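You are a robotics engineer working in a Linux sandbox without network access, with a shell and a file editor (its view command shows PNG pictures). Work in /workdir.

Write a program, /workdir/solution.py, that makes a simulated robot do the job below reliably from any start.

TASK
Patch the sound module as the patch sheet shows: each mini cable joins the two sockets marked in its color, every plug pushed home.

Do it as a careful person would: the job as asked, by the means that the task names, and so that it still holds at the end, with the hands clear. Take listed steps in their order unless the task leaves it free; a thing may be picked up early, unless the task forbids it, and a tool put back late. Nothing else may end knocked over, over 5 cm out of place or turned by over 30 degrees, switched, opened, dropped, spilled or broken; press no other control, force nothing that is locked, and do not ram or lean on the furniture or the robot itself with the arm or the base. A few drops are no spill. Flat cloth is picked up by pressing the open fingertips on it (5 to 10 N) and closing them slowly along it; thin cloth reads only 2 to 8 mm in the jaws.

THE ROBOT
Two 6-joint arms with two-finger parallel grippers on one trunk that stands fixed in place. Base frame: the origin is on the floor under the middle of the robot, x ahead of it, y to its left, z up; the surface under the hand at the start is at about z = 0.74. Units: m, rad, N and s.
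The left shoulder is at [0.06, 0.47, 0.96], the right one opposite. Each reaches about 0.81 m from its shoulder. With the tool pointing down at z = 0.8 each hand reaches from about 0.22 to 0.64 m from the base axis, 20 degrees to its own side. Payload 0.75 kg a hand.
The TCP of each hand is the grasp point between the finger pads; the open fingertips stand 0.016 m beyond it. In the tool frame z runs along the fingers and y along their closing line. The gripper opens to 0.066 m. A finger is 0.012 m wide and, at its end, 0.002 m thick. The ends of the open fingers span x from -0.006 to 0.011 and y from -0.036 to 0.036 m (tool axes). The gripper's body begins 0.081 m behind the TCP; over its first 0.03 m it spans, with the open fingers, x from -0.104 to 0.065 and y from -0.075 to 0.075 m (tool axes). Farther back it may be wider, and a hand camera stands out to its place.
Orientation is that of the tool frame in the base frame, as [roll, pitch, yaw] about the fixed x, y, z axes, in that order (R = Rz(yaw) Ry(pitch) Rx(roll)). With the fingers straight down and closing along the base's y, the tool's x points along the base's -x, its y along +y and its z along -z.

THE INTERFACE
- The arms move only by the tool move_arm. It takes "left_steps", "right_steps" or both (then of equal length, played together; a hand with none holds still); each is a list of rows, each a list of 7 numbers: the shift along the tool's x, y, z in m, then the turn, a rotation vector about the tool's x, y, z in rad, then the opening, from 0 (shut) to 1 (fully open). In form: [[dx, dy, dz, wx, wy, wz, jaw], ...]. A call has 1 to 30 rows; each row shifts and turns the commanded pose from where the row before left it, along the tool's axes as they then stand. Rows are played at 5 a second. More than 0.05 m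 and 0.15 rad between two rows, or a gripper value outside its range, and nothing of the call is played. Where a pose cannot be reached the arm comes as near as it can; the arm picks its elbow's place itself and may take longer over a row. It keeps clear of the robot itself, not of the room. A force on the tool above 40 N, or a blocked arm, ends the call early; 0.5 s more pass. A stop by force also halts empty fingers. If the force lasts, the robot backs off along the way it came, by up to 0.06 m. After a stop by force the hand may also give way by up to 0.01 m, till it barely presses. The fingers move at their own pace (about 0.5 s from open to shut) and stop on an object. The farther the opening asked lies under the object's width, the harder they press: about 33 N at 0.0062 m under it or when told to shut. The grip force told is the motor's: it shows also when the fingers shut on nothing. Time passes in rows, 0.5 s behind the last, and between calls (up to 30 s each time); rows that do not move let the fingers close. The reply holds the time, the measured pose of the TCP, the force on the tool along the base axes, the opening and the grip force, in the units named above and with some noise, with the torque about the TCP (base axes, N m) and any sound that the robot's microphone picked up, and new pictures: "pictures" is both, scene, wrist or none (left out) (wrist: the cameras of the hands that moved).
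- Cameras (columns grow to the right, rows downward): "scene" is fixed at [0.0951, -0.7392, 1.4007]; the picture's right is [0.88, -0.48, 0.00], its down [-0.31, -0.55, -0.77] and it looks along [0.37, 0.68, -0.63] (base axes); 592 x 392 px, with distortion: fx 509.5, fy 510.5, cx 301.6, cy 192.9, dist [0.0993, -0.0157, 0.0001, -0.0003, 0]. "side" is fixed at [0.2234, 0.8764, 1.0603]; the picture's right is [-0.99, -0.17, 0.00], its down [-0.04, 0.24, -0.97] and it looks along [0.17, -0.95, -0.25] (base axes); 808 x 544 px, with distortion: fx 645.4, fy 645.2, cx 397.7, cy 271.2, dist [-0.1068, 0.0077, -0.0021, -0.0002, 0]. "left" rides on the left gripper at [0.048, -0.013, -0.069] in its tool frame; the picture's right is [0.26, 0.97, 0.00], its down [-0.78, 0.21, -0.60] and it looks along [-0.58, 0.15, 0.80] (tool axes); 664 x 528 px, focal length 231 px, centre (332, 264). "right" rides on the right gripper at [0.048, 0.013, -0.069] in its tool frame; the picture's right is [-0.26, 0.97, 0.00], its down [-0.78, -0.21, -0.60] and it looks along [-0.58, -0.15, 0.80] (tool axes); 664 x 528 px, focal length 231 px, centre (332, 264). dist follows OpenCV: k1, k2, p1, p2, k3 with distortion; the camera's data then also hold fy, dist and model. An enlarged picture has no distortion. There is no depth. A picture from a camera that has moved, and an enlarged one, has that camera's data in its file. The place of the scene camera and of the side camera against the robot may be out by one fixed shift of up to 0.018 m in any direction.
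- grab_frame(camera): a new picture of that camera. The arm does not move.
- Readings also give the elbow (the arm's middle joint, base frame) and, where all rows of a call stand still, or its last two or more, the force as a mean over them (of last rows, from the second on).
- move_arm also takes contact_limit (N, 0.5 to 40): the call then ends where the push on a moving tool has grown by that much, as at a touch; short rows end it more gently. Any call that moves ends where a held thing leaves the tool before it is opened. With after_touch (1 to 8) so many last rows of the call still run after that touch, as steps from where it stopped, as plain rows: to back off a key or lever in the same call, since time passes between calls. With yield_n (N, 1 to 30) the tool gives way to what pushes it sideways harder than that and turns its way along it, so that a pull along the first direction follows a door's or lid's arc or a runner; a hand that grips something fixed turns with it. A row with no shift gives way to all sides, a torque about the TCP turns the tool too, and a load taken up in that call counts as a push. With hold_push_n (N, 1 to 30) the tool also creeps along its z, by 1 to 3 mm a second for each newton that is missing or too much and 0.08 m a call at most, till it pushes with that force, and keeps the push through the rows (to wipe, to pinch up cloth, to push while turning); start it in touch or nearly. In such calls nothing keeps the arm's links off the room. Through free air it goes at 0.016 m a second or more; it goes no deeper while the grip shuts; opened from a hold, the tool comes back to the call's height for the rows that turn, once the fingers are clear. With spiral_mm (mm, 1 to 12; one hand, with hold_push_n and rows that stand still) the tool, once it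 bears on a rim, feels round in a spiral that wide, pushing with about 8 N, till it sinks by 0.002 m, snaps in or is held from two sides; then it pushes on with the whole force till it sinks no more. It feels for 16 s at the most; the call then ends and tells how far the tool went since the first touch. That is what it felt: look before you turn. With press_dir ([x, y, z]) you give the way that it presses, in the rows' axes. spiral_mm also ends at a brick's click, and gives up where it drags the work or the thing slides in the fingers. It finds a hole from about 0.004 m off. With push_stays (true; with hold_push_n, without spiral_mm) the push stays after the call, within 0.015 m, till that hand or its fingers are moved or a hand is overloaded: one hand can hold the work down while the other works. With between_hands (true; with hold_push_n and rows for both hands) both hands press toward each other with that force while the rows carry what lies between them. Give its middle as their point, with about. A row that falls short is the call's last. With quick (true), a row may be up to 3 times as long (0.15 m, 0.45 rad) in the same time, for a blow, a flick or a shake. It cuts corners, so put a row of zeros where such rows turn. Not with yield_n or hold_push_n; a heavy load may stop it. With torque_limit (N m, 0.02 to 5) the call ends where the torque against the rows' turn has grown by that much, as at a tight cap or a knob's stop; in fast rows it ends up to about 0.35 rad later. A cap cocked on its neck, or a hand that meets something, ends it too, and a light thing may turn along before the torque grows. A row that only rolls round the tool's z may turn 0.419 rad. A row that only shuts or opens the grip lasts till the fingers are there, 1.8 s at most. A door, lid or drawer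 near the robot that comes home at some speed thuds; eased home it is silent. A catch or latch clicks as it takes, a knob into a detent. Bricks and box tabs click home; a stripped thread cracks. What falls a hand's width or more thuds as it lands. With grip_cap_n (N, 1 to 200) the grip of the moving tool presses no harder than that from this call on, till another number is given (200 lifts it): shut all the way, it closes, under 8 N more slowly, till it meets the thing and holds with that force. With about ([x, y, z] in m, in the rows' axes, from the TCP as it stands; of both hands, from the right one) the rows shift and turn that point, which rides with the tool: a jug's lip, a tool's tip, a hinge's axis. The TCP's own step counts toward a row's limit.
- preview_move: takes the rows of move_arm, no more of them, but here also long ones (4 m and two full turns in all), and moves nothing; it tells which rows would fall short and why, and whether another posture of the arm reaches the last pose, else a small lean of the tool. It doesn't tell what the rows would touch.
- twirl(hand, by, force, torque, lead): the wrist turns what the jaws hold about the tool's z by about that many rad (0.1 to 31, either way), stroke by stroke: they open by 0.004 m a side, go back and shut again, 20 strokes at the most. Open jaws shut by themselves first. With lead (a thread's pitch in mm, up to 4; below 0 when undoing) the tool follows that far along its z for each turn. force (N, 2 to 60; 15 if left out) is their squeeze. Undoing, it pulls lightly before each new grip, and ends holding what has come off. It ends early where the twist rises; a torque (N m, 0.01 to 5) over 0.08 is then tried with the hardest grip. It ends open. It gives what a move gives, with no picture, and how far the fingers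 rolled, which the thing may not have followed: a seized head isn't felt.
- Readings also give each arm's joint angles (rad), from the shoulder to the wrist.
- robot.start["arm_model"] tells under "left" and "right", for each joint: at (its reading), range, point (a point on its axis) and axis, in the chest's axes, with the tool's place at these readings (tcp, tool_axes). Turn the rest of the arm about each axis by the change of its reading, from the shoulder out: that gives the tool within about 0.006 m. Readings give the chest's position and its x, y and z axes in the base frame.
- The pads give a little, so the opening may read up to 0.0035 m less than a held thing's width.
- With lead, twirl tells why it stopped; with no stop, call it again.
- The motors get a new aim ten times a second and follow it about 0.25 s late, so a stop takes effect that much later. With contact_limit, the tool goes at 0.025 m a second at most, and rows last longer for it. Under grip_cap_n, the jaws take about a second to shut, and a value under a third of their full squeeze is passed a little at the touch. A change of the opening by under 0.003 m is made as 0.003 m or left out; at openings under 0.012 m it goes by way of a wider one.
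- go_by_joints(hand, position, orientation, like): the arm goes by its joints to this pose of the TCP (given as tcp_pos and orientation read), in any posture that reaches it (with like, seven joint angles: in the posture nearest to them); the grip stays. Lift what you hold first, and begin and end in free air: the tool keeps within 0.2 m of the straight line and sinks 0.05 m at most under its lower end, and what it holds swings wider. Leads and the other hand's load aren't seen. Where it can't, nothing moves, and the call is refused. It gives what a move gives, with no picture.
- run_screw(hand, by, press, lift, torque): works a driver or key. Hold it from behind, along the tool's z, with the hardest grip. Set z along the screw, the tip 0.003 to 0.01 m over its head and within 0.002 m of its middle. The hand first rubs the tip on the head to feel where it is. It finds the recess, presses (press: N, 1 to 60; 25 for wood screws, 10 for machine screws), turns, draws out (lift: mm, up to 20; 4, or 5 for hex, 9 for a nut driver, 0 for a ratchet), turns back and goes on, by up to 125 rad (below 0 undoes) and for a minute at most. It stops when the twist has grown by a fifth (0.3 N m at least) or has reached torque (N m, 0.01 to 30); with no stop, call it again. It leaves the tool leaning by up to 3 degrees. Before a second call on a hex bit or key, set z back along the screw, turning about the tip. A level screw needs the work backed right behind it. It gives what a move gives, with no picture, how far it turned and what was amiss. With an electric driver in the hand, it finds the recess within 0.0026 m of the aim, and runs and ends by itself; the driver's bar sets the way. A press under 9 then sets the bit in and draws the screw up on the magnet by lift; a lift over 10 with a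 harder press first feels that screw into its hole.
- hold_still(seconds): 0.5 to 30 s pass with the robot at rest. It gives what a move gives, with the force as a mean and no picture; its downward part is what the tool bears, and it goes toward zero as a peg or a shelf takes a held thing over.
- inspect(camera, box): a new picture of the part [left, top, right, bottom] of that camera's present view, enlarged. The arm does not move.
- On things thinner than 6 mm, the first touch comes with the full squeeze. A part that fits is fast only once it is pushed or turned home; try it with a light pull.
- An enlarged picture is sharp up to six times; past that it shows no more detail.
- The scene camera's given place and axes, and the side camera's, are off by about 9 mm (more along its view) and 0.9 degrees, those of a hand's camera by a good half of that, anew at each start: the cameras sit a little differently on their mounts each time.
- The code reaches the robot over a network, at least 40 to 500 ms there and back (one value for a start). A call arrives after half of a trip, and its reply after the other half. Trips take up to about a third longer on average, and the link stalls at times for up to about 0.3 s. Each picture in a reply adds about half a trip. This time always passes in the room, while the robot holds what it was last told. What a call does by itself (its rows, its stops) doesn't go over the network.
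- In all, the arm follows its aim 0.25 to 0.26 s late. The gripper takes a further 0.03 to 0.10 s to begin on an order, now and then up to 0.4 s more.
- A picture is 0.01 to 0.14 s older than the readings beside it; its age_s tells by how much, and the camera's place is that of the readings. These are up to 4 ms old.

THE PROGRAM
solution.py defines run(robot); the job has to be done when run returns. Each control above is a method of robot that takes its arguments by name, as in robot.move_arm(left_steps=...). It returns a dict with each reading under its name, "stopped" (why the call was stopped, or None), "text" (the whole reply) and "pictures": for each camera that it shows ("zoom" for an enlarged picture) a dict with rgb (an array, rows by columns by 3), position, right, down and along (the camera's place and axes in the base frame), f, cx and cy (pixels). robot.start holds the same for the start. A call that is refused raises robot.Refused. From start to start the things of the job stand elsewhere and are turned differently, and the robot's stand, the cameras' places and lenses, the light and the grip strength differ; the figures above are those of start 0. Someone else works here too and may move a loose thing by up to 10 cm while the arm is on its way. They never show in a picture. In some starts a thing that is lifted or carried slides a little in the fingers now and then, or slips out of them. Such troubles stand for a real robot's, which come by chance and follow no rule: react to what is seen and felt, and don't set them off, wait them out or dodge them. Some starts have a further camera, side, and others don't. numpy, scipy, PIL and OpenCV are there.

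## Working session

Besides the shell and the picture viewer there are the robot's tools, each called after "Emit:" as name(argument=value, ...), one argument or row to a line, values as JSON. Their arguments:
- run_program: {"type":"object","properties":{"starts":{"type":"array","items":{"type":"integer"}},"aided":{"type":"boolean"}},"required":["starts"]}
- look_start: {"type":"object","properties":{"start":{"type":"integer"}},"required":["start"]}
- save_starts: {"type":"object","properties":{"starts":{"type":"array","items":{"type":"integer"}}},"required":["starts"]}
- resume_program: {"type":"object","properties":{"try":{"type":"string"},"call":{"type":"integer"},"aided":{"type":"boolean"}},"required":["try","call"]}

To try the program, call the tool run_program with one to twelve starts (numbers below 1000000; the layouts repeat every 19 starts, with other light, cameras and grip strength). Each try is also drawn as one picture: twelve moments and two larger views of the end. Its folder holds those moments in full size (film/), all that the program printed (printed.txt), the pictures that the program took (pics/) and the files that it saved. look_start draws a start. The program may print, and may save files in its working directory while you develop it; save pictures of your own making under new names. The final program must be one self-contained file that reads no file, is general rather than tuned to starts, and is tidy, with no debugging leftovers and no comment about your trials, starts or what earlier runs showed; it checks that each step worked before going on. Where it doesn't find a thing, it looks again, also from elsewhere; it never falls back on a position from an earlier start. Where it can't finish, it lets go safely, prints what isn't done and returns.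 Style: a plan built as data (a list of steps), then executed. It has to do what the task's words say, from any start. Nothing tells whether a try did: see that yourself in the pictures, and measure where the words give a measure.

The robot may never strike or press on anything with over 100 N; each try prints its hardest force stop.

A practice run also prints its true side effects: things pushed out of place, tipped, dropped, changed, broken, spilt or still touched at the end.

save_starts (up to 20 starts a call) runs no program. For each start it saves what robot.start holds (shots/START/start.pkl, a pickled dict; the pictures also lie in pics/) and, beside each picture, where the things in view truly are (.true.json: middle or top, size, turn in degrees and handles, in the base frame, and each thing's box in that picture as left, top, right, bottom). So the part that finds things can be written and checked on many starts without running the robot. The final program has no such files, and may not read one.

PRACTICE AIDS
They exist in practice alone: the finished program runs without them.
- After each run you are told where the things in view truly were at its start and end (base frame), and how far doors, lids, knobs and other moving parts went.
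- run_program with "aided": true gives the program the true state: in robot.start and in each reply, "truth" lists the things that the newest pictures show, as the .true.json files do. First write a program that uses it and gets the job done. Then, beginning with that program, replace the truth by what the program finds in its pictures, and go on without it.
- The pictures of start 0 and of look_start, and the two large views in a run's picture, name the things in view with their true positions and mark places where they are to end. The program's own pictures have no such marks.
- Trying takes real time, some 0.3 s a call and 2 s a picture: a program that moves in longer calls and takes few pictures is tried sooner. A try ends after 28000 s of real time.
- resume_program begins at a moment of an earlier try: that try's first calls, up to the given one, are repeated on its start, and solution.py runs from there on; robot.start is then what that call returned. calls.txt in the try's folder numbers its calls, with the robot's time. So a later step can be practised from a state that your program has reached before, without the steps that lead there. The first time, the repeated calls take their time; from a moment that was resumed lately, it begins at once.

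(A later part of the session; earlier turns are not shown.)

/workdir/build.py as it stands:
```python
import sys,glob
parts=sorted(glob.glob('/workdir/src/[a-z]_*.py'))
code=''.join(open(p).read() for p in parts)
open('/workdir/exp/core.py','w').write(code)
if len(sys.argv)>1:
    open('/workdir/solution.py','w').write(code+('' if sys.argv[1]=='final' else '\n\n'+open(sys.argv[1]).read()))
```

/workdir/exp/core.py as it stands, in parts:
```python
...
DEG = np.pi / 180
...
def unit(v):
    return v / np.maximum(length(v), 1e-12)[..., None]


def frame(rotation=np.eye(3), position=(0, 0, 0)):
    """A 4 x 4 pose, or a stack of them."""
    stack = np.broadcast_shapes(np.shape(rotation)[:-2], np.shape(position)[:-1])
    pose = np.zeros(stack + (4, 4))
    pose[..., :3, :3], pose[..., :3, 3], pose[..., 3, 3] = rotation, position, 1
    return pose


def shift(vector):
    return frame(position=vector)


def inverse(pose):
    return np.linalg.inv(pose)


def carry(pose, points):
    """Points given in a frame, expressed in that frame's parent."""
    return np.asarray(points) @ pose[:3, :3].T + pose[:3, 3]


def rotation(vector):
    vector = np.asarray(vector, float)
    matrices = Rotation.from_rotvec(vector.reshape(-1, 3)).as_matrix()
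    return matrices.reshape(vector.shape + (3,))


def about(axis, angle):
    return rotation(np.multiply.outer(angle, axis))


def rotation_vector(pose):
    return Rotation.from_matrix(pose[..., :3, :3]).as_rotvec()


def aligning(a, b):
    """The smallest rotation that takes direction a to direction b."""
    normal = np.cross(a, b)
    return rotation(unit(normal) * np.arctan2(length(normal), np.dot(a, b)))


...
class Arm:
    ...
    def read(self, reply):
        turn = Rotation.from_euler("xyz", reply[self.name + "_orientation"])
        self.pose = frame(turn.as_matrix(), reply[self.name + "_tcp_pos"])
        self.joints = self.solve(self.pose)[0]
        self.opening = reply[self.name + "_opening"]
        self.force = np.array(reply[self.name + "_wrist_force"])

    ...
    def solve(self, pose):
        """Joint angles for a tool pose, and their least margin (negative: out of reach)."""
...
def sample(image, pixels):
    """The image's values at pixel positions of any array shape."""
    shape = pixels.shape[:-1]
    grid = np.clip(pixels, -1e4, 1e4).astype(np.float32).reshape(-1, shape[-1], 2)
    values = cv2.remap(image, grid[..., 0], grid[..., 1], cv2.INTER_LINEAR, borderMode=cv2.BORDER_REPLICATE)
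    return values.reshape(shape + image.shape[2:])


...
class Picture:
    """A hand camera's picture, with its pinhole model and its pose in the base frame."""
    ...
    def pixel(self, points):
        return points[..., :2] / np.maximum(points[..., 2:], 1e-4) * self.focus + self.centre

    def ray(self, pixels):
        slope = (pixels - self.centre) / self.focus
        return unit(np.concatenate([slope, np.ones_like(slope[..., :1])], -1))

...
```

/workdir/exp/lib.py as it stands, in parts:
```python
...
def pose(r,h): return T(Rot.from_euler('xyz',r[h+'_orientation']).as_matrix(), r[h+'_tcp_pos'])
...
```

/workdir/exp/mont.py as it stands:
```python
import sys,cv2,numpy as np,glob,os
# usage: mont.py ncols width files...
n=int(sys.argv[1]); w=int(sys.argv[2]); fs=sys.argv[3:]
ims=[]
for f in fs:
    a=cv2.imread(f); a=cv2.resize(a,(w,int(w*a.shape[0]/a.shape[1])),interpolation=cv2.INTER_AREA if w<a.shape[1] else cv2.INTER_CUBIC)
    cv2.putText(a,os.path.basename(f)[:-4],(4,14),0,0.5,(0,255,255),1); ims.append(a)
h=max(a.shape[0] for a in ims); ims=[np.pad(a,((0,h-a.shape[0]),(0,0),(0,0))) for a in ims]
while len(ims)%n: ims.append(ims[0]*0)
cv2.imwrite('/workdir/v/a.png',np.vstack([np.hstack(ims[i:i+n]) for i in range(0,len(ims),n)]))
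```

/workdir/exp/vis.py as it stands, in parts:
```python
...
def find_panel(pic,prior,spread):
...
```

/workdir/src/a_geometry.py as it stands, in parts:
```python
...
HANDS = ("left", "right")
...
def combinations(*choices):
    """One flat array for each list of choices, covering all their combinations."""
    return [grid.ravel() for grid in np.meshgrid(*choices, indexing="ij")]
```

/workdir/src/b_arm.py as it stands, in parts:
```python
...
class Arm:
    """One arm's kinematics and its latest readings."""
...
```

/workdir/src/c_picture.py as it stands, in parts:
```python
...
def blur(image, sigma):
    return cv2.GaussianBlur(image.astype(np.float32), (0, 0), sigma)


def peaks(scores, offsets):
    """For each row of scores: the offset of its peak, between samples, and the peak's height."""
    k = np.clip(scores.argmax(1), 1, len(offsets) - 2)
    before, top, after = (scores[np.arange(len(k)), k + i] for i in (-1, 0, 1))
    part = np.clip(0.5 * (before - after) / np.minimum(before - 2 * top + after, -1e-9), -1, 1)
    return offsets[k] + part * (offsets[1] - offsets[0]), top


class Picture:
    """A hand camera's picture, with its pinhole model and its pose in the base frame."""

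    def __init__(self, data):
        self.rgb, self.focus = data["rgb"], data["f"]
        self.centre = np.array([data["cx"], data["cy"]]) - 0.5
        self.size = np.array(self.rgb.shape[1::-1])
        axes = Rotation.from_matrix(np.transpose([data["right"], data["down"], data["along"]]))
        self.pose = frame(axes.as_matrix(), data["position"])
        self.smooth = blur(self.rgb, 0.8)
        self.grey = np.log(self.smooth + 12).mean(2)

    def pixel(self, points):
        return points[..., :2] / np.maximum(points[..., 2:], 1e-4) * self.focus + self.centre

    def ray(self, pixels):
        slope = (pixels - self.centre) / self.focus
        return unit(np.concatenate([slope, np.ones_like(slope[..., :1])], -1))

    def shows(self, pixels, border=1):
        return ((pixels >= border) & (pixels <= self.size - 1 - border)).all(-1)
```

View /workdir/v/a.png

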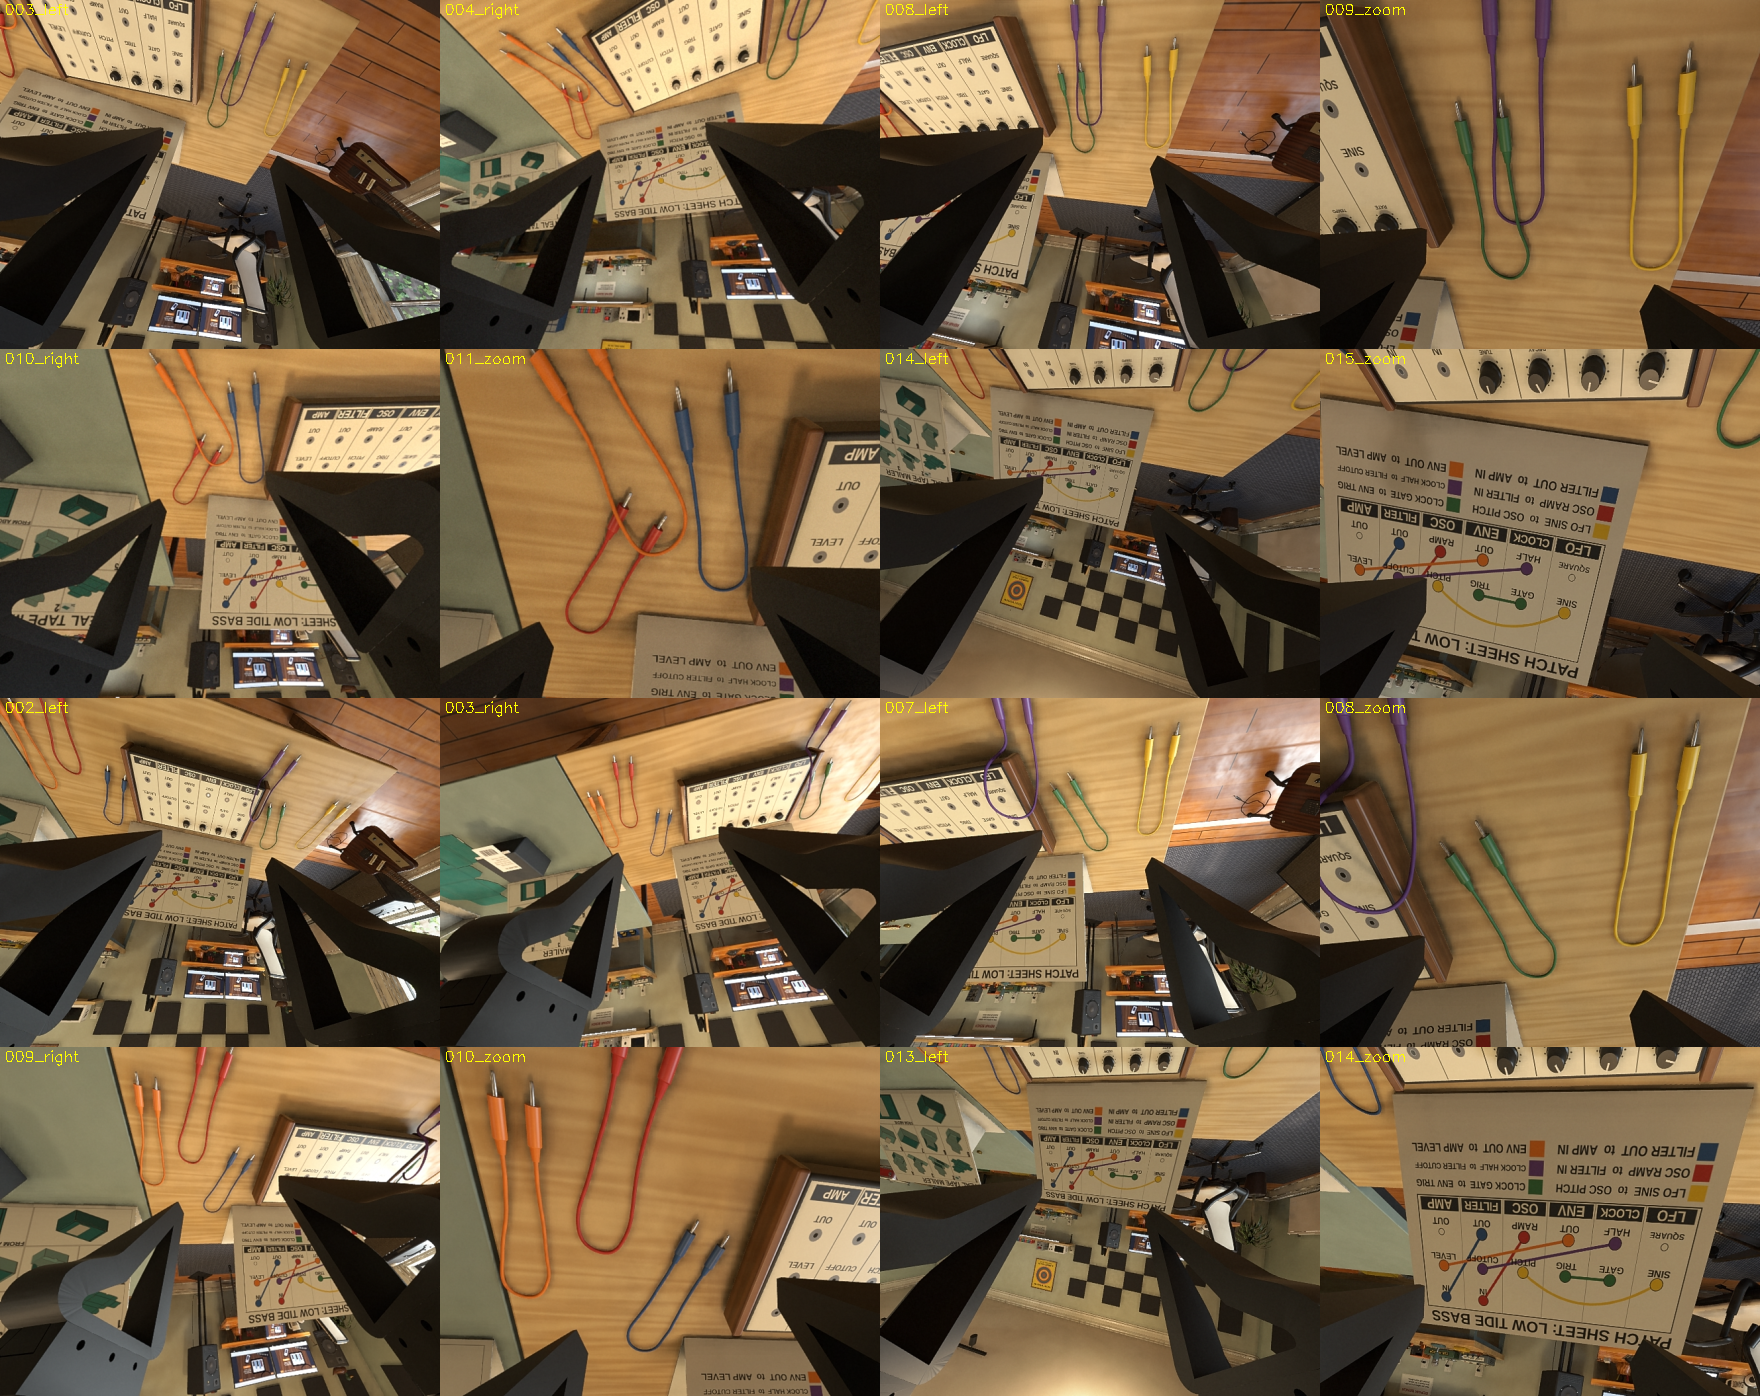

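```bash
cd /workdir; python3 exp/mont.py 2 830 runs/011_start5/pics/014_zoom.png runs/011_start5/pics/013_left.png runs/011_start0/pics/002_left.png runs/011_start0/pics/003_right.png; ls runs/011_start0/pics | grep png
```

```text
000_left.png
000_right.png
000_scene.png
000_side.png
002_left.png
003_right.png
006_left.png
007_zoom.png
008_right.png
009_zoom.png
012_left.png
013_zoom.png
```

View /workdir/v/a.png

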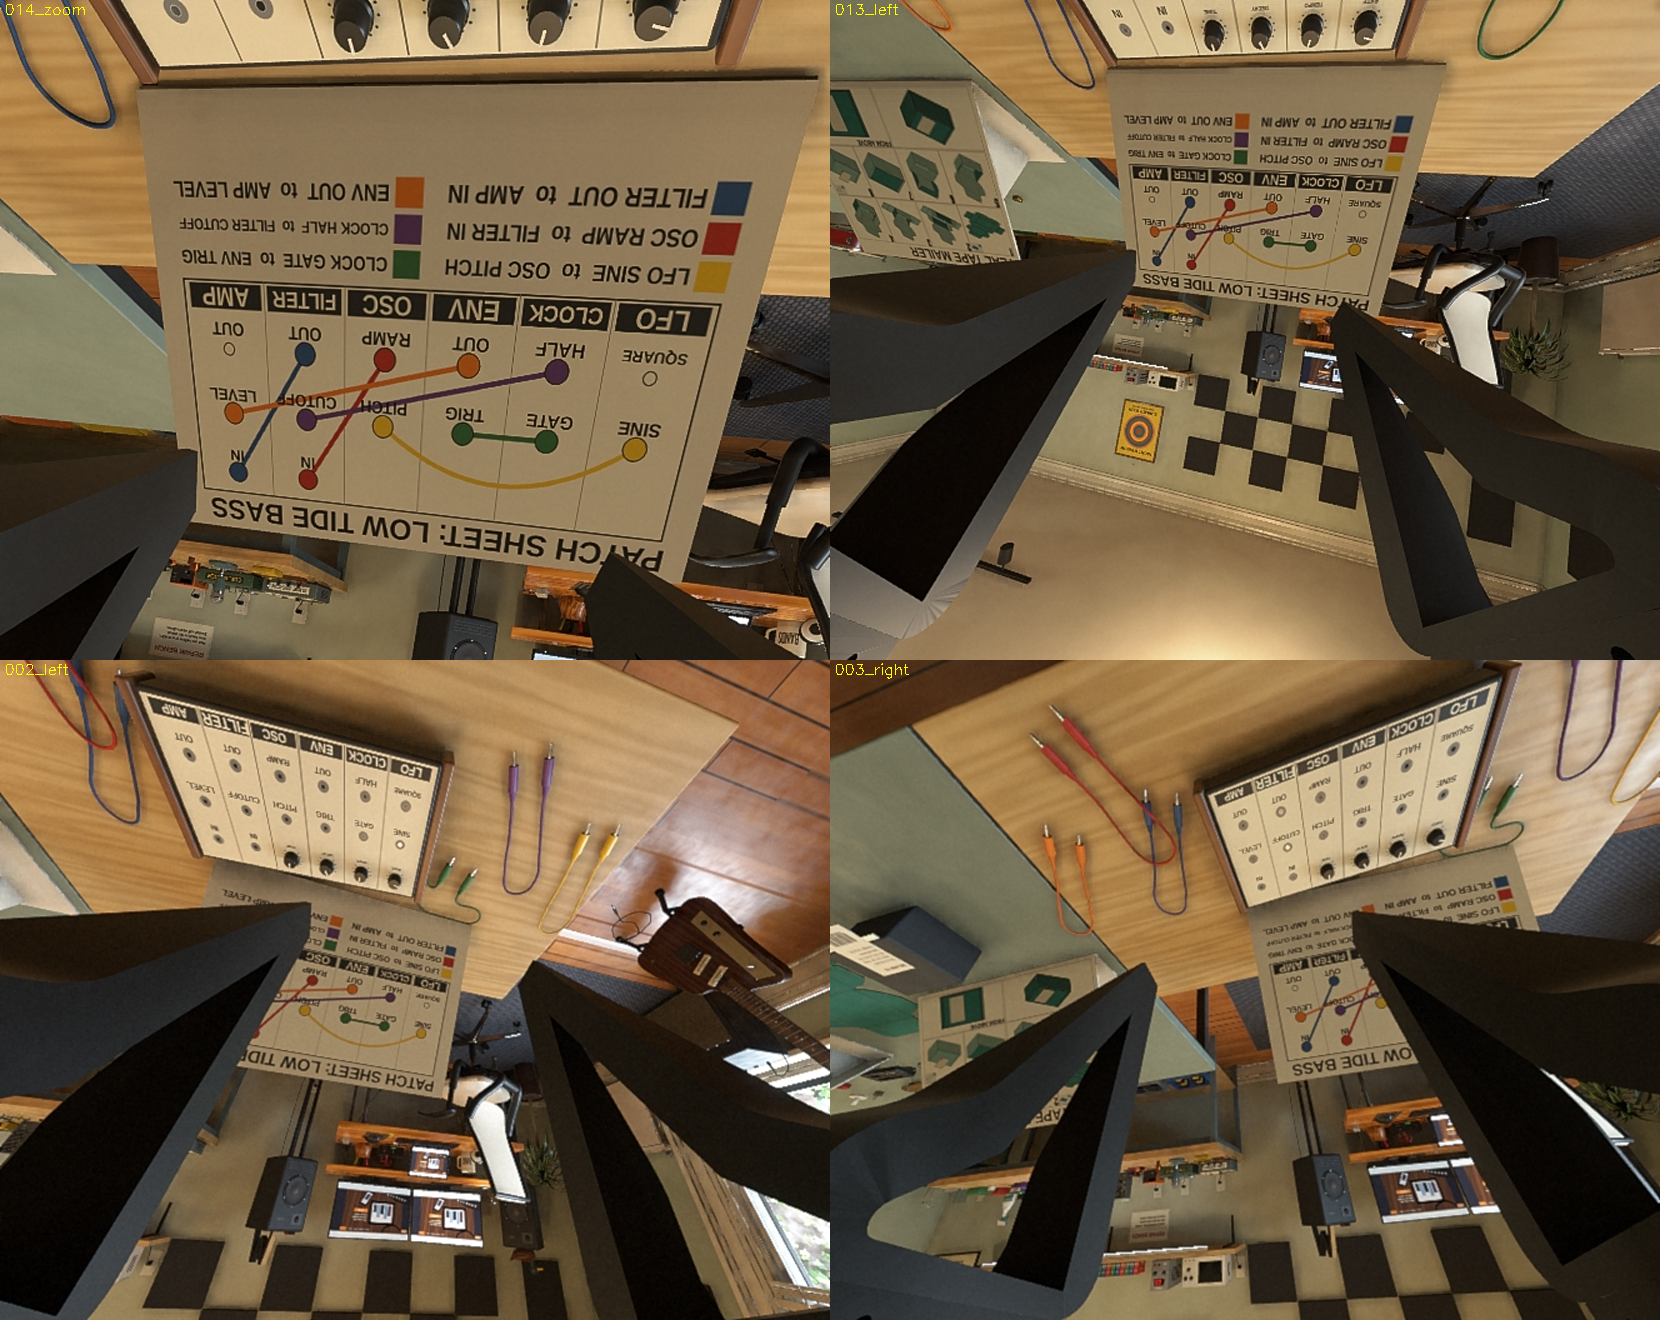

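```bash
cd /workdir; cat > exp/sheet0.py <<'E'
import sys; sys.path.insert(0,'exp')
from core import *; import vis, json
from scipy.optimize import least_squares
np.set_printoptions(precision=4, suppress=True, linewidth=170)
def load(f):
    d=json.load(open(f[:-4]+'.json')); d['rgb']=cv2.imread(f)[:,:,::-1].copy(); return Picture(d)
p=load('runs/011_start5/pics/014_zoom.png'); k=664/830
obs={(0,0):(650,378.5),(0,1):(557,371.5),(0,2):(468.5,365.5),(0,3):(385,360),(0,4):(305.5,354),(0,5):(229,349),(1,0):(634,449),(1,1):(546,441),(1,2):(462.5,433.5),(1,3):(383,426),(1,4):(307,419),(1,5):(234,412),(2,4):(308,479),(2,5):(238,471)}
U=(np.array(list(obs.values()))+.5)*k-.5; K=np.array(list(obs))
def pts(a,b,K=K): return np.c_[(K[:,0]-1)*a+b*(K[:,0]==2),(2.5-K[:,1])*0.06,0*K[:,0]]
M0=inverse(p.pose)@frame(about(Y,-60*DEG),(0.7,0.1,0.9))
f=lambda x:(p.pixel(carry(M0@frame(rotation(x[3:6]),x[:3]),pts(x[6],x[7])))-U).ravel()
s=least_squares(f,[0]*6+[0.05,0]); x=s.x; M=M0@frame(rotation(x[3:6]),x[:3]); print(x[6:],abs(s.fun).max(),(p.pose@M)[:3,3],np.degrees(rotation_vector(p.pose@M)))
A,B=np.meshgrid(np.arange(0.13,-0.24,-0.0004),np.arange(0.22,-0.22,-0.0004),indexing='ij')
im=sample(p.rgb,p.pixel(carry(M,np.stack([A,B,0*A],-1))))[:,:,::-1].copy()
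for a in np.arange(0.12,-0.24,-0.02): cv2.putText(im,f'-{a:.2f}',(0,int((0.13-a)/0.0004)+4),0,.4,(255,0,0))
for b in np.arange(0.2,-0.22,-0.04): cv2.putText(im,f'|{b:.2f}',(int((0.22-b)/0.0004)-1,10),0,.4,(255,0,0))
cv2.imwrite('v/a.png',im)
def onplane(p,M,u):
    d=p.ray(np.array(u,float)); n=M[:3,2]; return carry(inverse(M),d*((M[:3,3]@n)/(d@n))[...,None])
C=onplane(p,M,np.array([(139,88),(817,78),(682,578),(196,524)])*k); print('corners',C)
# start 0, module as the ruler
v=vis.load('runs/011_start0/pics/002_left.png'); P,n,fr=vis.find_panel(v,inverse(v.pose)@shift((0.45,0,0.785)),0.1)
q=load('runs/011_start0/pics/002_left.png')
o={(0,0):(427,344),(0,1):(390,337),(0,2):(352,329),(0,3):(312.5,320),(1,0):(421,373),(1,1):(384,366),(1,2):(345,358),(1,3):(304,350)}
U2=(np.array(list(o.values())+[(470.5,266),(446,436)])+.5)*k-.5; Q=np.vstack([pts(x[6],x[7],np.array(list(o))),C[1],C[2]])
def g(y):
    S=frame(about(Z,y[2])@about(Y,-y[3]),(y[0],y[1],-0.045))@shift((-C[1,0]*y[4],0,0))
    return (q.pixel(carry(P@S,Q*y[4]))-U2).ravel()
s=least_squares(g,[0.1,0,0,1,1]); print(s.x,np.degrees(s.x[2:4]),abs(s.fun).max())
E
python3 exp/sheet0.py
```

```text
[0.0454 0.0002] 0.3458340739788355 [0.7109 0.1156 0.9141] [ -0.3368 -58.0245   1.9157]
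corners [[-0.1964 -0.2002 -0.    ]
 [-0.1973  0.2014  0.    ]
 [ 0.0889  0.2029 -0.    ]
 [ 0.0954 -0.1933  0.    ]]
[ 0.128   0.0536 -0.0806  1.1338  1.0689] [-4.6198 64.9624] 0.8013946280574942
```

View /workdir/v/a.png

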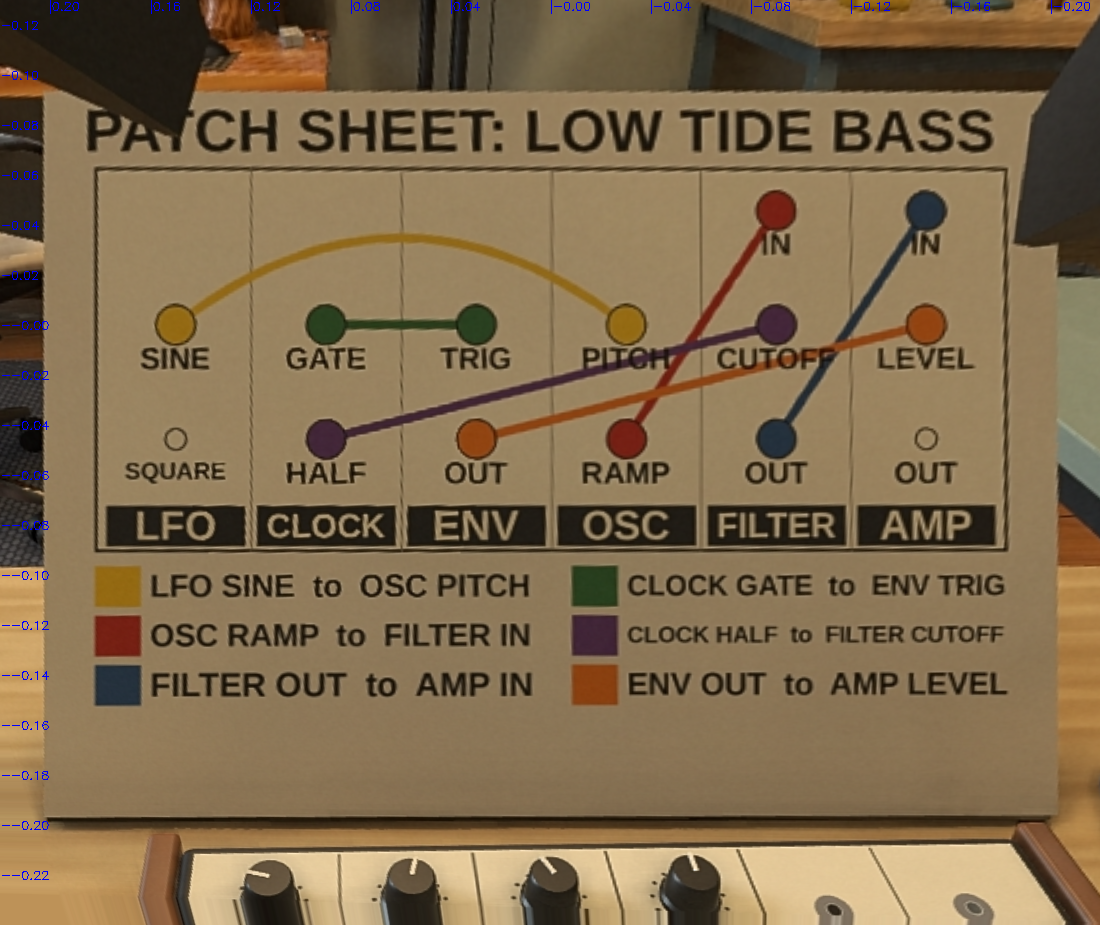

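```bash
cd /workdir
cat > src/d_board.py <<'E'

# ------------------------------------------------- the module's panel, the sheet

TABLE_Z, PANEL_Z = 0.74, 0.785
# Sockets as (row, column): row 0 is at the front, column 0 on the left.
SOCKETS = [(row, column) for row in range(3) for column in range(6) if row < 2 or column > 3]


def edge(start, end, normal, count):
    """Points along a printed edge, with the normal toward its light side."""
    return np.c_[np.linspace(start, end, count), np.zeros(count), np.tile([*normal, 0], (count, 1))]


class Board:
    """A light, flat face with the sockets as dark dots, column lines and dark headers.

    Its frame has x along the columns, y to the left and z out of the face.
    """

    def __init__(self, pitch, radius, header, span, line):
        self.pitch, self.radius = np.array(pitch), radius
        self.dots = np.array([[(r - 1) * pitch[0], (2.5 - c) * pitch[1], 0] for r, c in SOCKETS])
        outward = about(Z, np.arange(16) * np.pi / 8)[..., 0]
        edges = [np.c_[dot + radius * outward, outward] for dot in self.dots]
        for y, sign in itertools.product(np.arange(-2, 3) * pitch[1], (-1, 1)):
            edges.append(edge((span[0], y + sign * line / 2), (span[1], y + sign * line / 2), (0, sign), 10))
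        for y in (np.arange(6) - 2.5) * pitch[1]:
            edges.append(edge((header, y - 0.4 * pitch[1]), (header, y + 0.4 * pitch[1]), (1, 0), 8))
        self.edges = np.vstack(edges)

    def add_border(self, back, side, front):
        self.edges = np.vstack([self.edges, edge((back, -0.95 * side), (back, 0.95 * side), (-1, 0), 30),
                                edge((front, side), (0.95 * back, side), (0, -1), 20),
                                edge((front, -side), (0.95 * back, -side), (0, 1), 20)])
        return self

    def fit(self, picture, pose, reaches=(0.003, 0.002, 0.001, 0.001)):
        """Pull the board's edges onto the picture's: its pose in the camera, hits and hit rate."""
        offsets = np.linspace(-1, 1, 25)
        for reach in reaches:
            points, normals = self.edges[:, :3], self.edges[:, 3:]
            seen = picture.pixel(carry(pose, points))
            shown = picture.shows(seen, 4) & (carry(pose, points)[:, 2] > 0.02) & picture.clear(seen)
            if shown.sum() < 20:
                return pose, 0, 0
            points, normals, seen = points[shown], normals[shown], seen[shown]
            along = picture.pixel(carry(pose, points + 1e-4 * np.cross(normals, Z))) - seen
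            across = unit(along[:, ::-1] * (1, -1))
            scale = ((picture.pixel(carry(pose, points + 1e-4 * normals)) - seen) * across).sum(1) * 1e4
            across *= np.sign(scale)[:, None]
            span = np.maximum(abs(scale) * reach, 2.5)
            line = seen[:, None] + across[:, None] * np.outer(span, offsets)[..., None]
            rise = sample(picture.grey, line + across[:, None]) - sample(picture.grey, line - across[:, None])
            offset, strength = peaks(np.minimum(rise, 0.8 + 0.1 * rise) * (1 - 0.4 * offsets ** 2), offsets)
            found, sharp = seen + across * (offset * span)[:, None], strength > 0.08
            for narrowing in 0.7 ** np.arange(6):
                placed = carry(pose, points)
                miss = ((found - picture.pixel(placed)) * across).sum(1)
                slope = picture.slope(placed, across)
                weight = sharp / (1 + (miss / np.maximum(0.4, 0.5 * span * narrowing)) ** 2) ** 2
                step = weighted_step(np.c_[slope, np.cross(placed, slope)], miss, weight, [1e4] * 3 + [1e2] * 3)
                pose = frame(rotation(step[3:]), step[:3]) @ pose
        hits = sharp & (abs(miss) < 0.8)
        return pose, hits.sum(), hits.mean()

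    def dark_dots(self, picture, guess, spread):
        """Places in the guessed plane where the picture shows dots of the right size."""
        cell = self.radius / 6
        half = self.pitch * (1.6, 3.1) + spread
        x, y = np.meshgrid(*(np.arange(-h, h, cell / 2) for h in half), indexing="ij")
        pixels = picture.pixel(carry(guess, np.stack([x, y, 0 * x], -1)))
        flat = np.where(picture.shows(pixels), sample(picture.grey, pixels), 0)
        flat = blur(cv2.resize(flat, None, fx=0.5, fy=0.5, interpolation=cv2.INTER_AREA), 0.8)
        cells = np.stack(np.indices(flat.shape)[::-1], -1)
        contrast = np.sort([sample(flat, cells + 8.5 * way) - sample(flat, cells + 4 * way)
                            for way in about(Z, np.arange(12) * np.pi / 6)[:, :2, 0]], 0)
        score = (np.minimum(contrast[1], 0.5) + 0.1 * contrast.mean(0).clip(0, 0.6)
                 - 0.3 * (np.minimum(contrast[10], 0.8) - np.minimum(contrast[1], 0.8))).astype(np.float32)
        tops = np.argwhere((score == cv2.dilate(score, np.ones((11, 11)))) & (score > 0.04))
        return (tops[np.argsort(-score[tuple(tops.T)])[:40]] + 0.25) * cell - half

    def pose_from_dots(self, picture, guess, dots, pixels):
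        pose, stiffness = guess, np.array([1e-3] * 3 + [1e-4] * 3)
        dots, across = np.repeat(dots, 2, 0), np.tile(np.eye(2), (len(dots), 1))
        for narrowing in 0.6 ** np.arange(8):
            placed = carry(pose, dots)
            metres = placed[:, 2] / picture.focus
            miss = ((np.repeat(pixels, 2, 0) - picture.pixel(placed)) * across).sum(1) * metres
            slope = picture.slope(placed, across) * metres[:, None]
            drift = pose @ inverse(guess)
            step = weighted_step(np.c_[slope, np.cross(placed, slope)], miss,
                                 1 / (1 + (miss / (0.03 * narrowing + 0.001)) ** 2), stiffness,
                                 np.r_[drift[:3, 3], rotation_vector(drift)])
            pose = frame(rotation(step[3:]), step[:3]) @ pose
        return pose

    def find(self, picture, guess, spread):
        """The board's pose in the camera's frame, within spread of the guess, or None."""
        places = self.dark_dots(picture, guess, spread)
        seen, model = places @ (1, 1j), self.dots[:, :2] @ (1, 1j)
        matches = set()
        for a, b in itertools.permutations(seen, 2):
            twist = (b - a) / (1j * self.pitch[1])
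            if abs(abs(twist) - 1) > 0.25 or abs(np.angle(twist)) > 0.45:
                continue
            for dot in model[abs(model - a) < 1.3 * spread]:
                gaps = abs((a + twist * (model - dot))[:, None] - seen)
                near = gaps.min(1) < 0.005 + 0.05 * abs(model - dot)
                if near.sum() >= 3:
                    matches.add(tuple(np.where(near, gaps.argmin(1), -1)))
        fits = [self.fit(picture, guess)]
        for match in map(np.array, sorted(matches, key=lambda m: m.count(-1))[:4]):
            pixels = picture.pixel(carry(guess, np.c_[places, 0 * seen.real][match[match >= 0]]))
            fits.append(self.fit(picture, self.pose_from_dots(picture, guess, self.dots[match >= 0], pixels)))
        best = max(fits, key=lambda fit: fit[1])
        # The pattern repeats, so the neighbouring readings of it must fit worse.
        for _ in range(3):
            steps = [(0, 1), (0, -1), (1, 0), (-1, 0)] * self.pitch if spread > 0.02 else []
            rivals = [self.fit(picture, best[0] @ shift([*step, 0])) for step in steps]
            if not rivals or max(fit[1] for fit in rivals) <= best[1]:
                break
            best = max(rivals, key=lambda fit: fit[1])
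        self.last = best
        return best[0] if best[1] >= 70 and best[2] >= 0.42 else None


PANEL = Board((0.046, 0.048), 0.0061, -0.0761, (-0.072, 0.066), 0.0008).add_border(0.073, 0.1485, -0.072)
SHEET = Board((0.0455, 0.06), 0.0082, -0.072, (-0.068, 0.058), 0.0008).add_border(0.0617, 0.1812, -0.068)
SHEET_SLOPE, SHEET_FOOT, SHEET_TOP, SHEET_SIDE = 62 * DEG, -0.197, 0.093, 0.203

E
python3 - <<'E'
s=open('src/c_picture.py').read()
s=s.replace('''class Picture:''','''def weighted_step(slopes, misses, weights, stiffness, drift=0.0):
    """One least-squares step, held back by a stiffness that also undoes the drift so far."""
    pull = slopes.T * weights
    return np.linalg.solve(pull @ slopes + np.diag(stiffness), pull @ misses - np.multiply(stiffness, drift))


class Picture:''')
s=s.replace("self.grey = np.log(self.smooth + 12).mean(2)","self.grey = np.log(0.5 * (self.smooth.min(2) + self.smooth.mean(2)) + 12)")
s=s.rstrip('\n')+'''

    def slope(self, points, across):
        """How far points move across the picture, in given directions, per metre of their shift."""
        depth = points[:, 2:]
        return np.c_[across, -(across * points[:, :2]).sum(1, keepdims=True) / depth] * self.focus / depth

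    def clear(self, pixels):
        return True

'''
open('src/c_picture.py','w').write(s)
E
cat > exp/dv.py <<'E'
import sys; sys.path.insert(0,'/workdir/exp')
from core import *; import json,glob,pickle,time
np.set_printoptions(precision=4, suppress=True, linewidth=170)
def data(f):
    d=json.load(open(f[:-4]+'.json')); d['rgb']=cv2.imread(f)[:,:,::-1].copy(); return d
def load(f): return Picture(data(f))
def pics(run): return [f for f in sorted(glob.glob(f'/workdir/runs/{run}/pics/*.png')) if '/000_' not in f]
def dots(im,U,col=(0,255,0),r=1):
    for u in np.reshape(U,(-1,2)):
        if abs(u).max()<3000: cv2.circle(im,tuple(np.round(u*8).astype(int)),int(8*r),col,-1,cv2.LINE_AA,3)
def mont(ims,n,w,name='a'):
    ims=[cv2.resize(a,(w,int(w*a.shape[0]/a.shape[1])),interpolation=cv2.INTER_AREA if w<a.shape[1] else cv2.INTER_CUBIC) for a in ims]
    h=max(a.shape[0] for a in ims); ims=[np.pad(a,((0,h-a.shape[0]),(0,0),(0,0))) for a in ims]
    while len(ims)%n: ims.append(ims[0]*0)
    cv2.imwrite(f'/workdir/v/{name}.png',np.vstack([np.hstack(ims[i:i+n]) for i in range(0,len(ims),n)]))
def text(im,t,y=18,s=0.7): cv2.putText(im,str(t),(4,y),0,s,(0,0,0),4); cv2.putText(im,str(t),(4,y),0,s,(0,255,255),1)
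E
python3 build.py; cat > exp/t1.py <<'E'
from dv import *
def level(C,M):
    W=C@M; R=aligning(W[:3,2],Z); return frame(R@W[:3,:3],C[:3,3]+R@(W[:3,3]-C[:3,3])),frame(R@C[:3,:3],C[:3,3])
for s in range(10):
    F=pics(f'011_start{s}'); o=''; Ws=[]
    for f in F[:2]:
        p=load(f); t=time.time(); M=PANEL.find(p,inverse(p.pose)@shift((0.43,0,0.785)),0.17)
        if M is None: o+=f' | none {PANEL.last[1:]}'; continue
        W,_=level(p.pose,M); Ws.append(W); o+=f' | {W[:3,3]} {np.degrees(rotation_vector(W)[2]):.1f} n{PANEL.last[1]} {PANEL.last[2]:.2f}'
    W=Ws[0]; p=load(F[-1]); G=frame(about(Y,-SHEET_SLOPE),(W[0,3]+0.22,W[1,3],0.914))
    M=SHEET.find(p,inverse(p.pose)@G,0.12)
    if M is not None:
        S=p.pose@M; o+=f' || sheet {carry(S,(SHEET_FOOT,0,0))} slope {np.degrees(np.arccos(S[2,2])):.1f} yaw {np.degrees(np.arctan2(-S[0,1],S[1,1])):.0f}'
    print(s,o,SHEET.last[1],round(SHEET.last[2],2))
E
cd exp; python3 t1.py
```

```text
0  | [0.4569 0.0008 0.7842] 3.8 n346 0.78 | [ 0.472  -0.011   0.7873] 2.8 n341 0.77 || sheet [0.5498 0.074  0.7517] slope 59.0 yaw -1 374 0.85
1  | [ 0.3726 -0.1084  0.778 ] 5.5 n298 0.76 | [ 0.381  -0.1018  0.7775] 7.9 n308 0.81 || sheet [ 0.5229 -0.1626  0.7801] slope 65.1 yaw -3 310 0.7
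2  | [0.4093 0.0329 0.7754] -6.6 n357 0.83 | [0.3987 0.0395 0.7807] -1.5 n294 0.82 || sheet [0.5219 0.0499 0.7563] slope 61.0 yaw 0 371 0.84
3  | [0.5168 0.0357 0.7777] -3.0 n281 0.64 | [0.5242 0.0319 0.7723] -6.1 n369 0.83 || sheet [0.6419 0.1017 0.7684] slope 62.2 yaw -1 327 0.74
4  | [0.399  0.0296 0.7811] -3.3 n270 0.65 | [0.415  0.0302 0.7765] -3.9 n279 0.74 || sheet [0.4898 0.0123 0.7507] slope 59.0 yaw -1 265 0.6
5  | [0.5095 0.0935 0.7834] 1.5 n341 0.77 | [0.5344 0.0913 0.7713] -3.3 n276 0.62 || sheet [0.6057 0.109  0.7477] slope 57.8 yaw 2 381 0.86
6  | [ 0.4777 -0.016   0.7861] 0.2 n269 0.61 | [ 0.4873 -0.0124  0.776 ] -4.1 n363 0.82 || sheet [ 0.5673 -0.0042  0.7676] slope 60.5 yaw -0 317 0.72
7  | [0.5187 0.1027 0.7727] -0.5 n325 0.74 | [0.5269 0.0952 0.7734] -5.9 n248 0.56 || sheet [0.6253 0.1359 0.7544] slope 59.5 yaw 1 350 0.79
8  | [ 0.3894 -0.1069  0.7771] 0.0 n182 0.69 | [ 0.406  -0.1035  0.7818] 2.3 n322 0.73 || sheet [ 0.4989 -0.06    0.7338] slope 57.1 yaw 1 269 0.61
9  | [0.3061 0.1027 0.781 ] 1.6 n184 0.80 | none (np.int64(114), np.float64(0.2579185520361991)) || sheet [0.441  0.1043 0.7485] slope 57.5 yaw 2 318 0.72
```

```bash
cd /workdir; cat > exp/t2.py <<'E'
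from dv import *
from scipy.optimize import least_squares
NOM={}
for h in HANDS:
    Ms=[]
    for i in range(19):
        s=pickle.load(open(f'/workdir/shots/{i}/start.pkl','rb')); Ms.append(Arm(h,s).mount)
    NOM[h]=frame(Rotation.from_matrix(np.array(Ms)[:,:3,:3]).mean().as_matrix(),np.mean(Ms,0)[:3,3]); print(h,NOM[h][:3].round(4).tolist())
def model(g,o=0.066):
    xa,xb,a,b,c,t=g; P=[];T=[];N=[]
    for sg in(-1,1):
        for p0,d,n,L in [((xb,0,.016),(xa-xb,0,0),(0,0,1),np.linspace(.15,.85,6)),((xb,0,.016),(-a,0,-1),(-1,0,0),np.linspace(.002,.035,14)),((xa,t,.016),(b,c,-1),(1,1,0),np.linspace(.002,.022,10))]:
            m=np.array([1,sg,1]); P.append((np.array(p0)+np.outer(L,d)+(0,o/2,0))*m); T.append(np.tile(unit(np.array(d)*m),(len(L),1))); N.append(np.tile(np.array(n)*m,(len(L),1)))
    return np.vstack(P),np.vstack(T),np.vstack(N)
def geom(p,M,g):
    P,T,N=model(g); u=p.pixel(carry(M,P)); n=unit((p.pixel(carry(M,P+1e-4*T))-u)[:,::-1]*(1,-1)); n*=np.sign(((p.pixel(carry(M,P+1e-4*N))-u)*n).sum(1))[:,None]; return P,u,n
g=np.array([.006,-.006,.2,.2,.3,.001]); D=[]
for h in HANDS:
    for i in range(19):
        p=load(f'/workdir/shots/{i}/pics/000_{h}.png'); D.append([p,inverse(NOM[h]),np.zeros(6),h,i])
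G=np.array(combinations(*[np.arange(-.01,.0101,.00125)]*3)).T
def MM(d,x): return frame(rotation(x[3:]),x[:3])@d[1]
for it in range(5):
    obs=[]
    for d in D:
        p=d[0]
        if it<2:
            P,u,n=geom(p,d[1],g); U=p.pixel(carry(d[1],P)+G[:,None]); sc=np.clip(sample(p.grey,U+3*n)-sample(p.grey,U-3*n),-.5,.7).sum(1); d[2]=np.r_[G[sc.argmax()],0,0,0]
        P,u,n=geom(p,MM(d,d[2]),g); t=np.linspace(-1,1,41)*(10 if it<2 else 4); L=u[:,None]+n[:,None]*t[:,None]
        lum=p.smooth.mean(2); off,st=peaks((sample(lum,L+n[:,None]*.7)-sample(lum,L-n[:,None]*.7))*(sample(lum,L-3*n[:,None])<70),t); obs.append((u+n*off[:,None],n,st>8))
    def res(x):
        R=[]
        for k,(d,(U,n,ok)) in enumerate(zip(D,obs)):
            y=x[6+6*k:12+6*k]; R+= [np.arctan((((d[0].pixel(carry(MM(d,y),model(x[:6])[0]))-U)*n).sum(1)*ok)/2)*2/0.5,y[:3]/0.003,y[3:]/0.005]
        return np.concatenate(R)
    sp=np.zeros((len(D)*66,6+6*len(D))); sp[:,:6]=1
    for k in range(len(D)): sp[66*k:66*k+66,6+6*k:12+6*k]=1
    s=least_squares(res,np.concatenate([g]+[d[2] for d in D]),jac_sparsity=sp,x_scale='jac',max_nfev=25); g=s.x[:6]
    for k,d in enumerate(D): d[2]=s.x[6+6*k:12+6*k]
    print(g,np.median(abs(s.fun))*.5)
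O=np.array([(inverse(MM(d,d[2]))[:3,3]-NOM[d[3]][:3,3])*1e3 for d in D]); print(O[:19].mean(0),O[19:].mean(0),O.std(0),abs(O).max(0)); print(np.degrees(np.std([d[2][3:] for d in D],0)))
ims=[]
for d in D[::5]:
    im=cv2.resize(d[0].rgb[150:350,170:500,::-1],None,fx=2,fy=2); dots(im,(geom(d[0],MM(d,d[2]),g)[1]-(170,150)+.5)*2-.5,r=1.5); ims.append(im)
mont(ims,4,440)
E
cd exp; python3 t2.py
```

```text
left [[0.2563, -0.7757, -0.5767, 0.0476], [0.9666, 0.2057, 0.1528, -0.0126], [0.0002, -0.5966, 0.8025, -0.0692]]
right [[-0.2558, -0.7758, -0.5768, 0.0477], [0.9667, -0.2052, -0.1526, 0.0128], [0.0, -0.5966, 0.8025, -0.07]]
[ 0.0103 -0.0008  0.1792  0.2419  0.305  -0.0025] 0.17256806079821274
[ 0.0103 -0.0007  0.1806  0.2409  0.3145 -0.003 ] 0.1752036589718695
[ 0.0102 -0.0009  0.1779  0.2371  0.3318 -0.0031] 0.1744296936929739
[ 0.0102 -0.0008  0.1782  0.2363  0.3356 -0.0031] 0.17293937700432296
[ 0.0103 -0.0009  0.1779  0.2363  0.3361 -0.0032] 0.1767255576078819
[-0.6973  1.6107  1.1593] [ 0.6935 -1.8755 -0.0941] [3.6198 3.074  4.2339] [7.8574 7.7335 9.6578]
[0.2735 0.763  0.7406]
```

View /workdir/v/a.png

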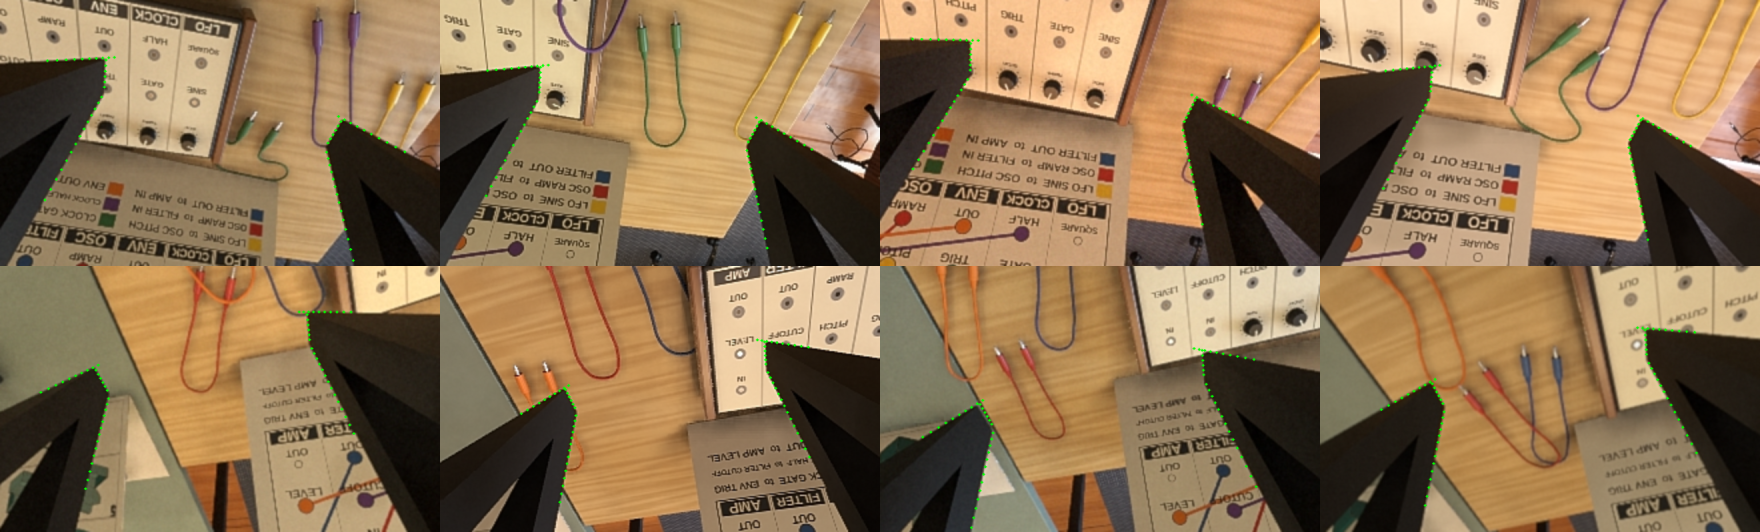

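```bash
cd /workdir; cat > exp/t3.py <<'E'
from dv import *
import dv
names='yellow green red purple blue orange'.split(); patch=[(1,0),(1,1),(0,3),(0,1),(0,4),(0,2)]
def chroma(c,w):
    L=np.log(c+12)-np.log(w*c.max(-1,keepdims=True).clip(1)*0+w+12); return np.stack([L[...,0]-L[...,1],L[...,2]-L[...,1]],-1)
ims=[]
for s in range(10):
    F=pics(f'011_start{s}'); Wh=[]
    for f in F[:2]:
        p=load(f); M=PANEL.find(p,inverse(p.pose)@shift((0.43,0,0.785)),0.17)
        if M is None: Wh.append(Wh[0]); continue
        c=sample(p.smooth,p.pixel(carry(M,PANEL.dots+(0.016,0.015,0)))); Wh.append(np.median(c,0))
        if f==F[0]: W=p.pose@M
    p=load(F[-1]); G=frame(about(Y,-SHEET_SLOPE),(W[0,3]+0.22,W[1,3],0.914)); M=SHEET.find(p,inverse(p.pose)@G,0.12)
    c=sample(p.smooth,p.pixel(carry(M,SHEET.dots[[SOCKETS.index(k) for k in patch]]))); w=np.median(sample(p.smooth,p.pixel(carry(M,SHEET.dots+(0.016,0.015,0)))),0)
    print(s,Wh[0].round(),Wh[1].round(),w.round(),' '.join(f'{n[0]}{a:.2f},{b:.2f}' for n,(a,b) in zip(names,chroma(c,Wh[0]))))
    if s in(0,1,4,7,8,9):
      for f,w in((F[3],Wh[0]),(F[5],Wh[1])):
        p=load(f); ch=chroma(p.smooth,w).reshape(-1,2); k=np.clip(((ch+(1.0,1.6))*130).astype(int),0,329); H=np.zeros((330,330)); np.add.at(H,(329-k[:,1],k[:,0]),1)
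        col=np.zeros((330,330,3)); np.add.at(col,(329-k[:,1],k[:,0]),p.smooth.reshape(-1,3)); col=col/col.max(2,keepdims=True).clip(1)*np.clip(np.log(H+1)*70,0,255)[...,None]
        im=col[:,:,::-1].astype(np.uint8).copy(); im[329-208]=70; im[:,130]=70; ims.append(im)
mont(ims,4,400)
E
cd exp; python3 t3.py
```

```text
0 [222. 195. 153.] [214. 192. 150.] [124. 105.  79.] y0.20,-1.10 g-0.47,-0.31 r0.95,-0.03 p0.33,0.56 b-0.33,0.45 o0.56,-0.77
1 [237. 208. 158.] [254. 229. 171.] [153. 135. 104.] y0.17,-1.02 g-0.48,-0.25 r0.94,-0.02 p0.29,0.62 b-0.37,0.49 o0.54,-0.67
2 [213. 184. 142.] [197. 175. 138.] [151. 129.  99.] y0.18,-1.05 g-0.49,-0.29 r0.98,-0.03 p0.32,0.60 b-0.36,0.46 o0.55,-0.73
3 [254. 249. 195.] [218. 189. 149.] [190. 170. 135.] y0.24,-1.04 g-0.40,-0.25 r1.04,-0.03 p0.39,0.62 b-0.28,0.47 o0.64,-0.69
4 [236. 205. 159.] [233. 220. 184.] [173. 146. 113.] y0.17,-1.07 g-0.47,-0.29 r0.98,-0.06 p0.34,0.60 b-0.33,0.47 o0.56,-0.72
5 [234. 211. 161.] [255. 241. 189.] [154. 132.  97.] y0.21,-1.08 g-0.45,-0.32 r0.97,-0.05 p0.33,0.54 b-0.33,0.43 o0.58,-0.75
6 [255. 230. 175.] [235. 206. 165.] [162. 129.  95.] y0.27,-1.04 g-0.40,-0.32 r1.03,-0.04 p0.40,0.58 b-0.26,0.45 o0.63,-0.76
7 [237. 208. 167.] [247. 222. 178.] [147. 119.  90.] y0.23,-1.16 g-0.46,-0.33 r0.96,-0.14 p0.34,0.54 b-0.32,0.43 o0.59,-0.74
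8 [247. 225. 176.] [255. 234. 175.] [200. 178. 140.] y0.18,-1.03 g-0.45,-0.27 r1.00,-0.01 p0.33,0.61 b-0.32,0.49 o0.57,-0.69
9 [221. 199. 157.] [221. 199. 157.] [133. 118.  93.] y0.18,-1.00 g-0.48,-0.27 r0.97,-0.02 p0.31,0.60 b-0.36,0.50 o0.55,-0.69
```

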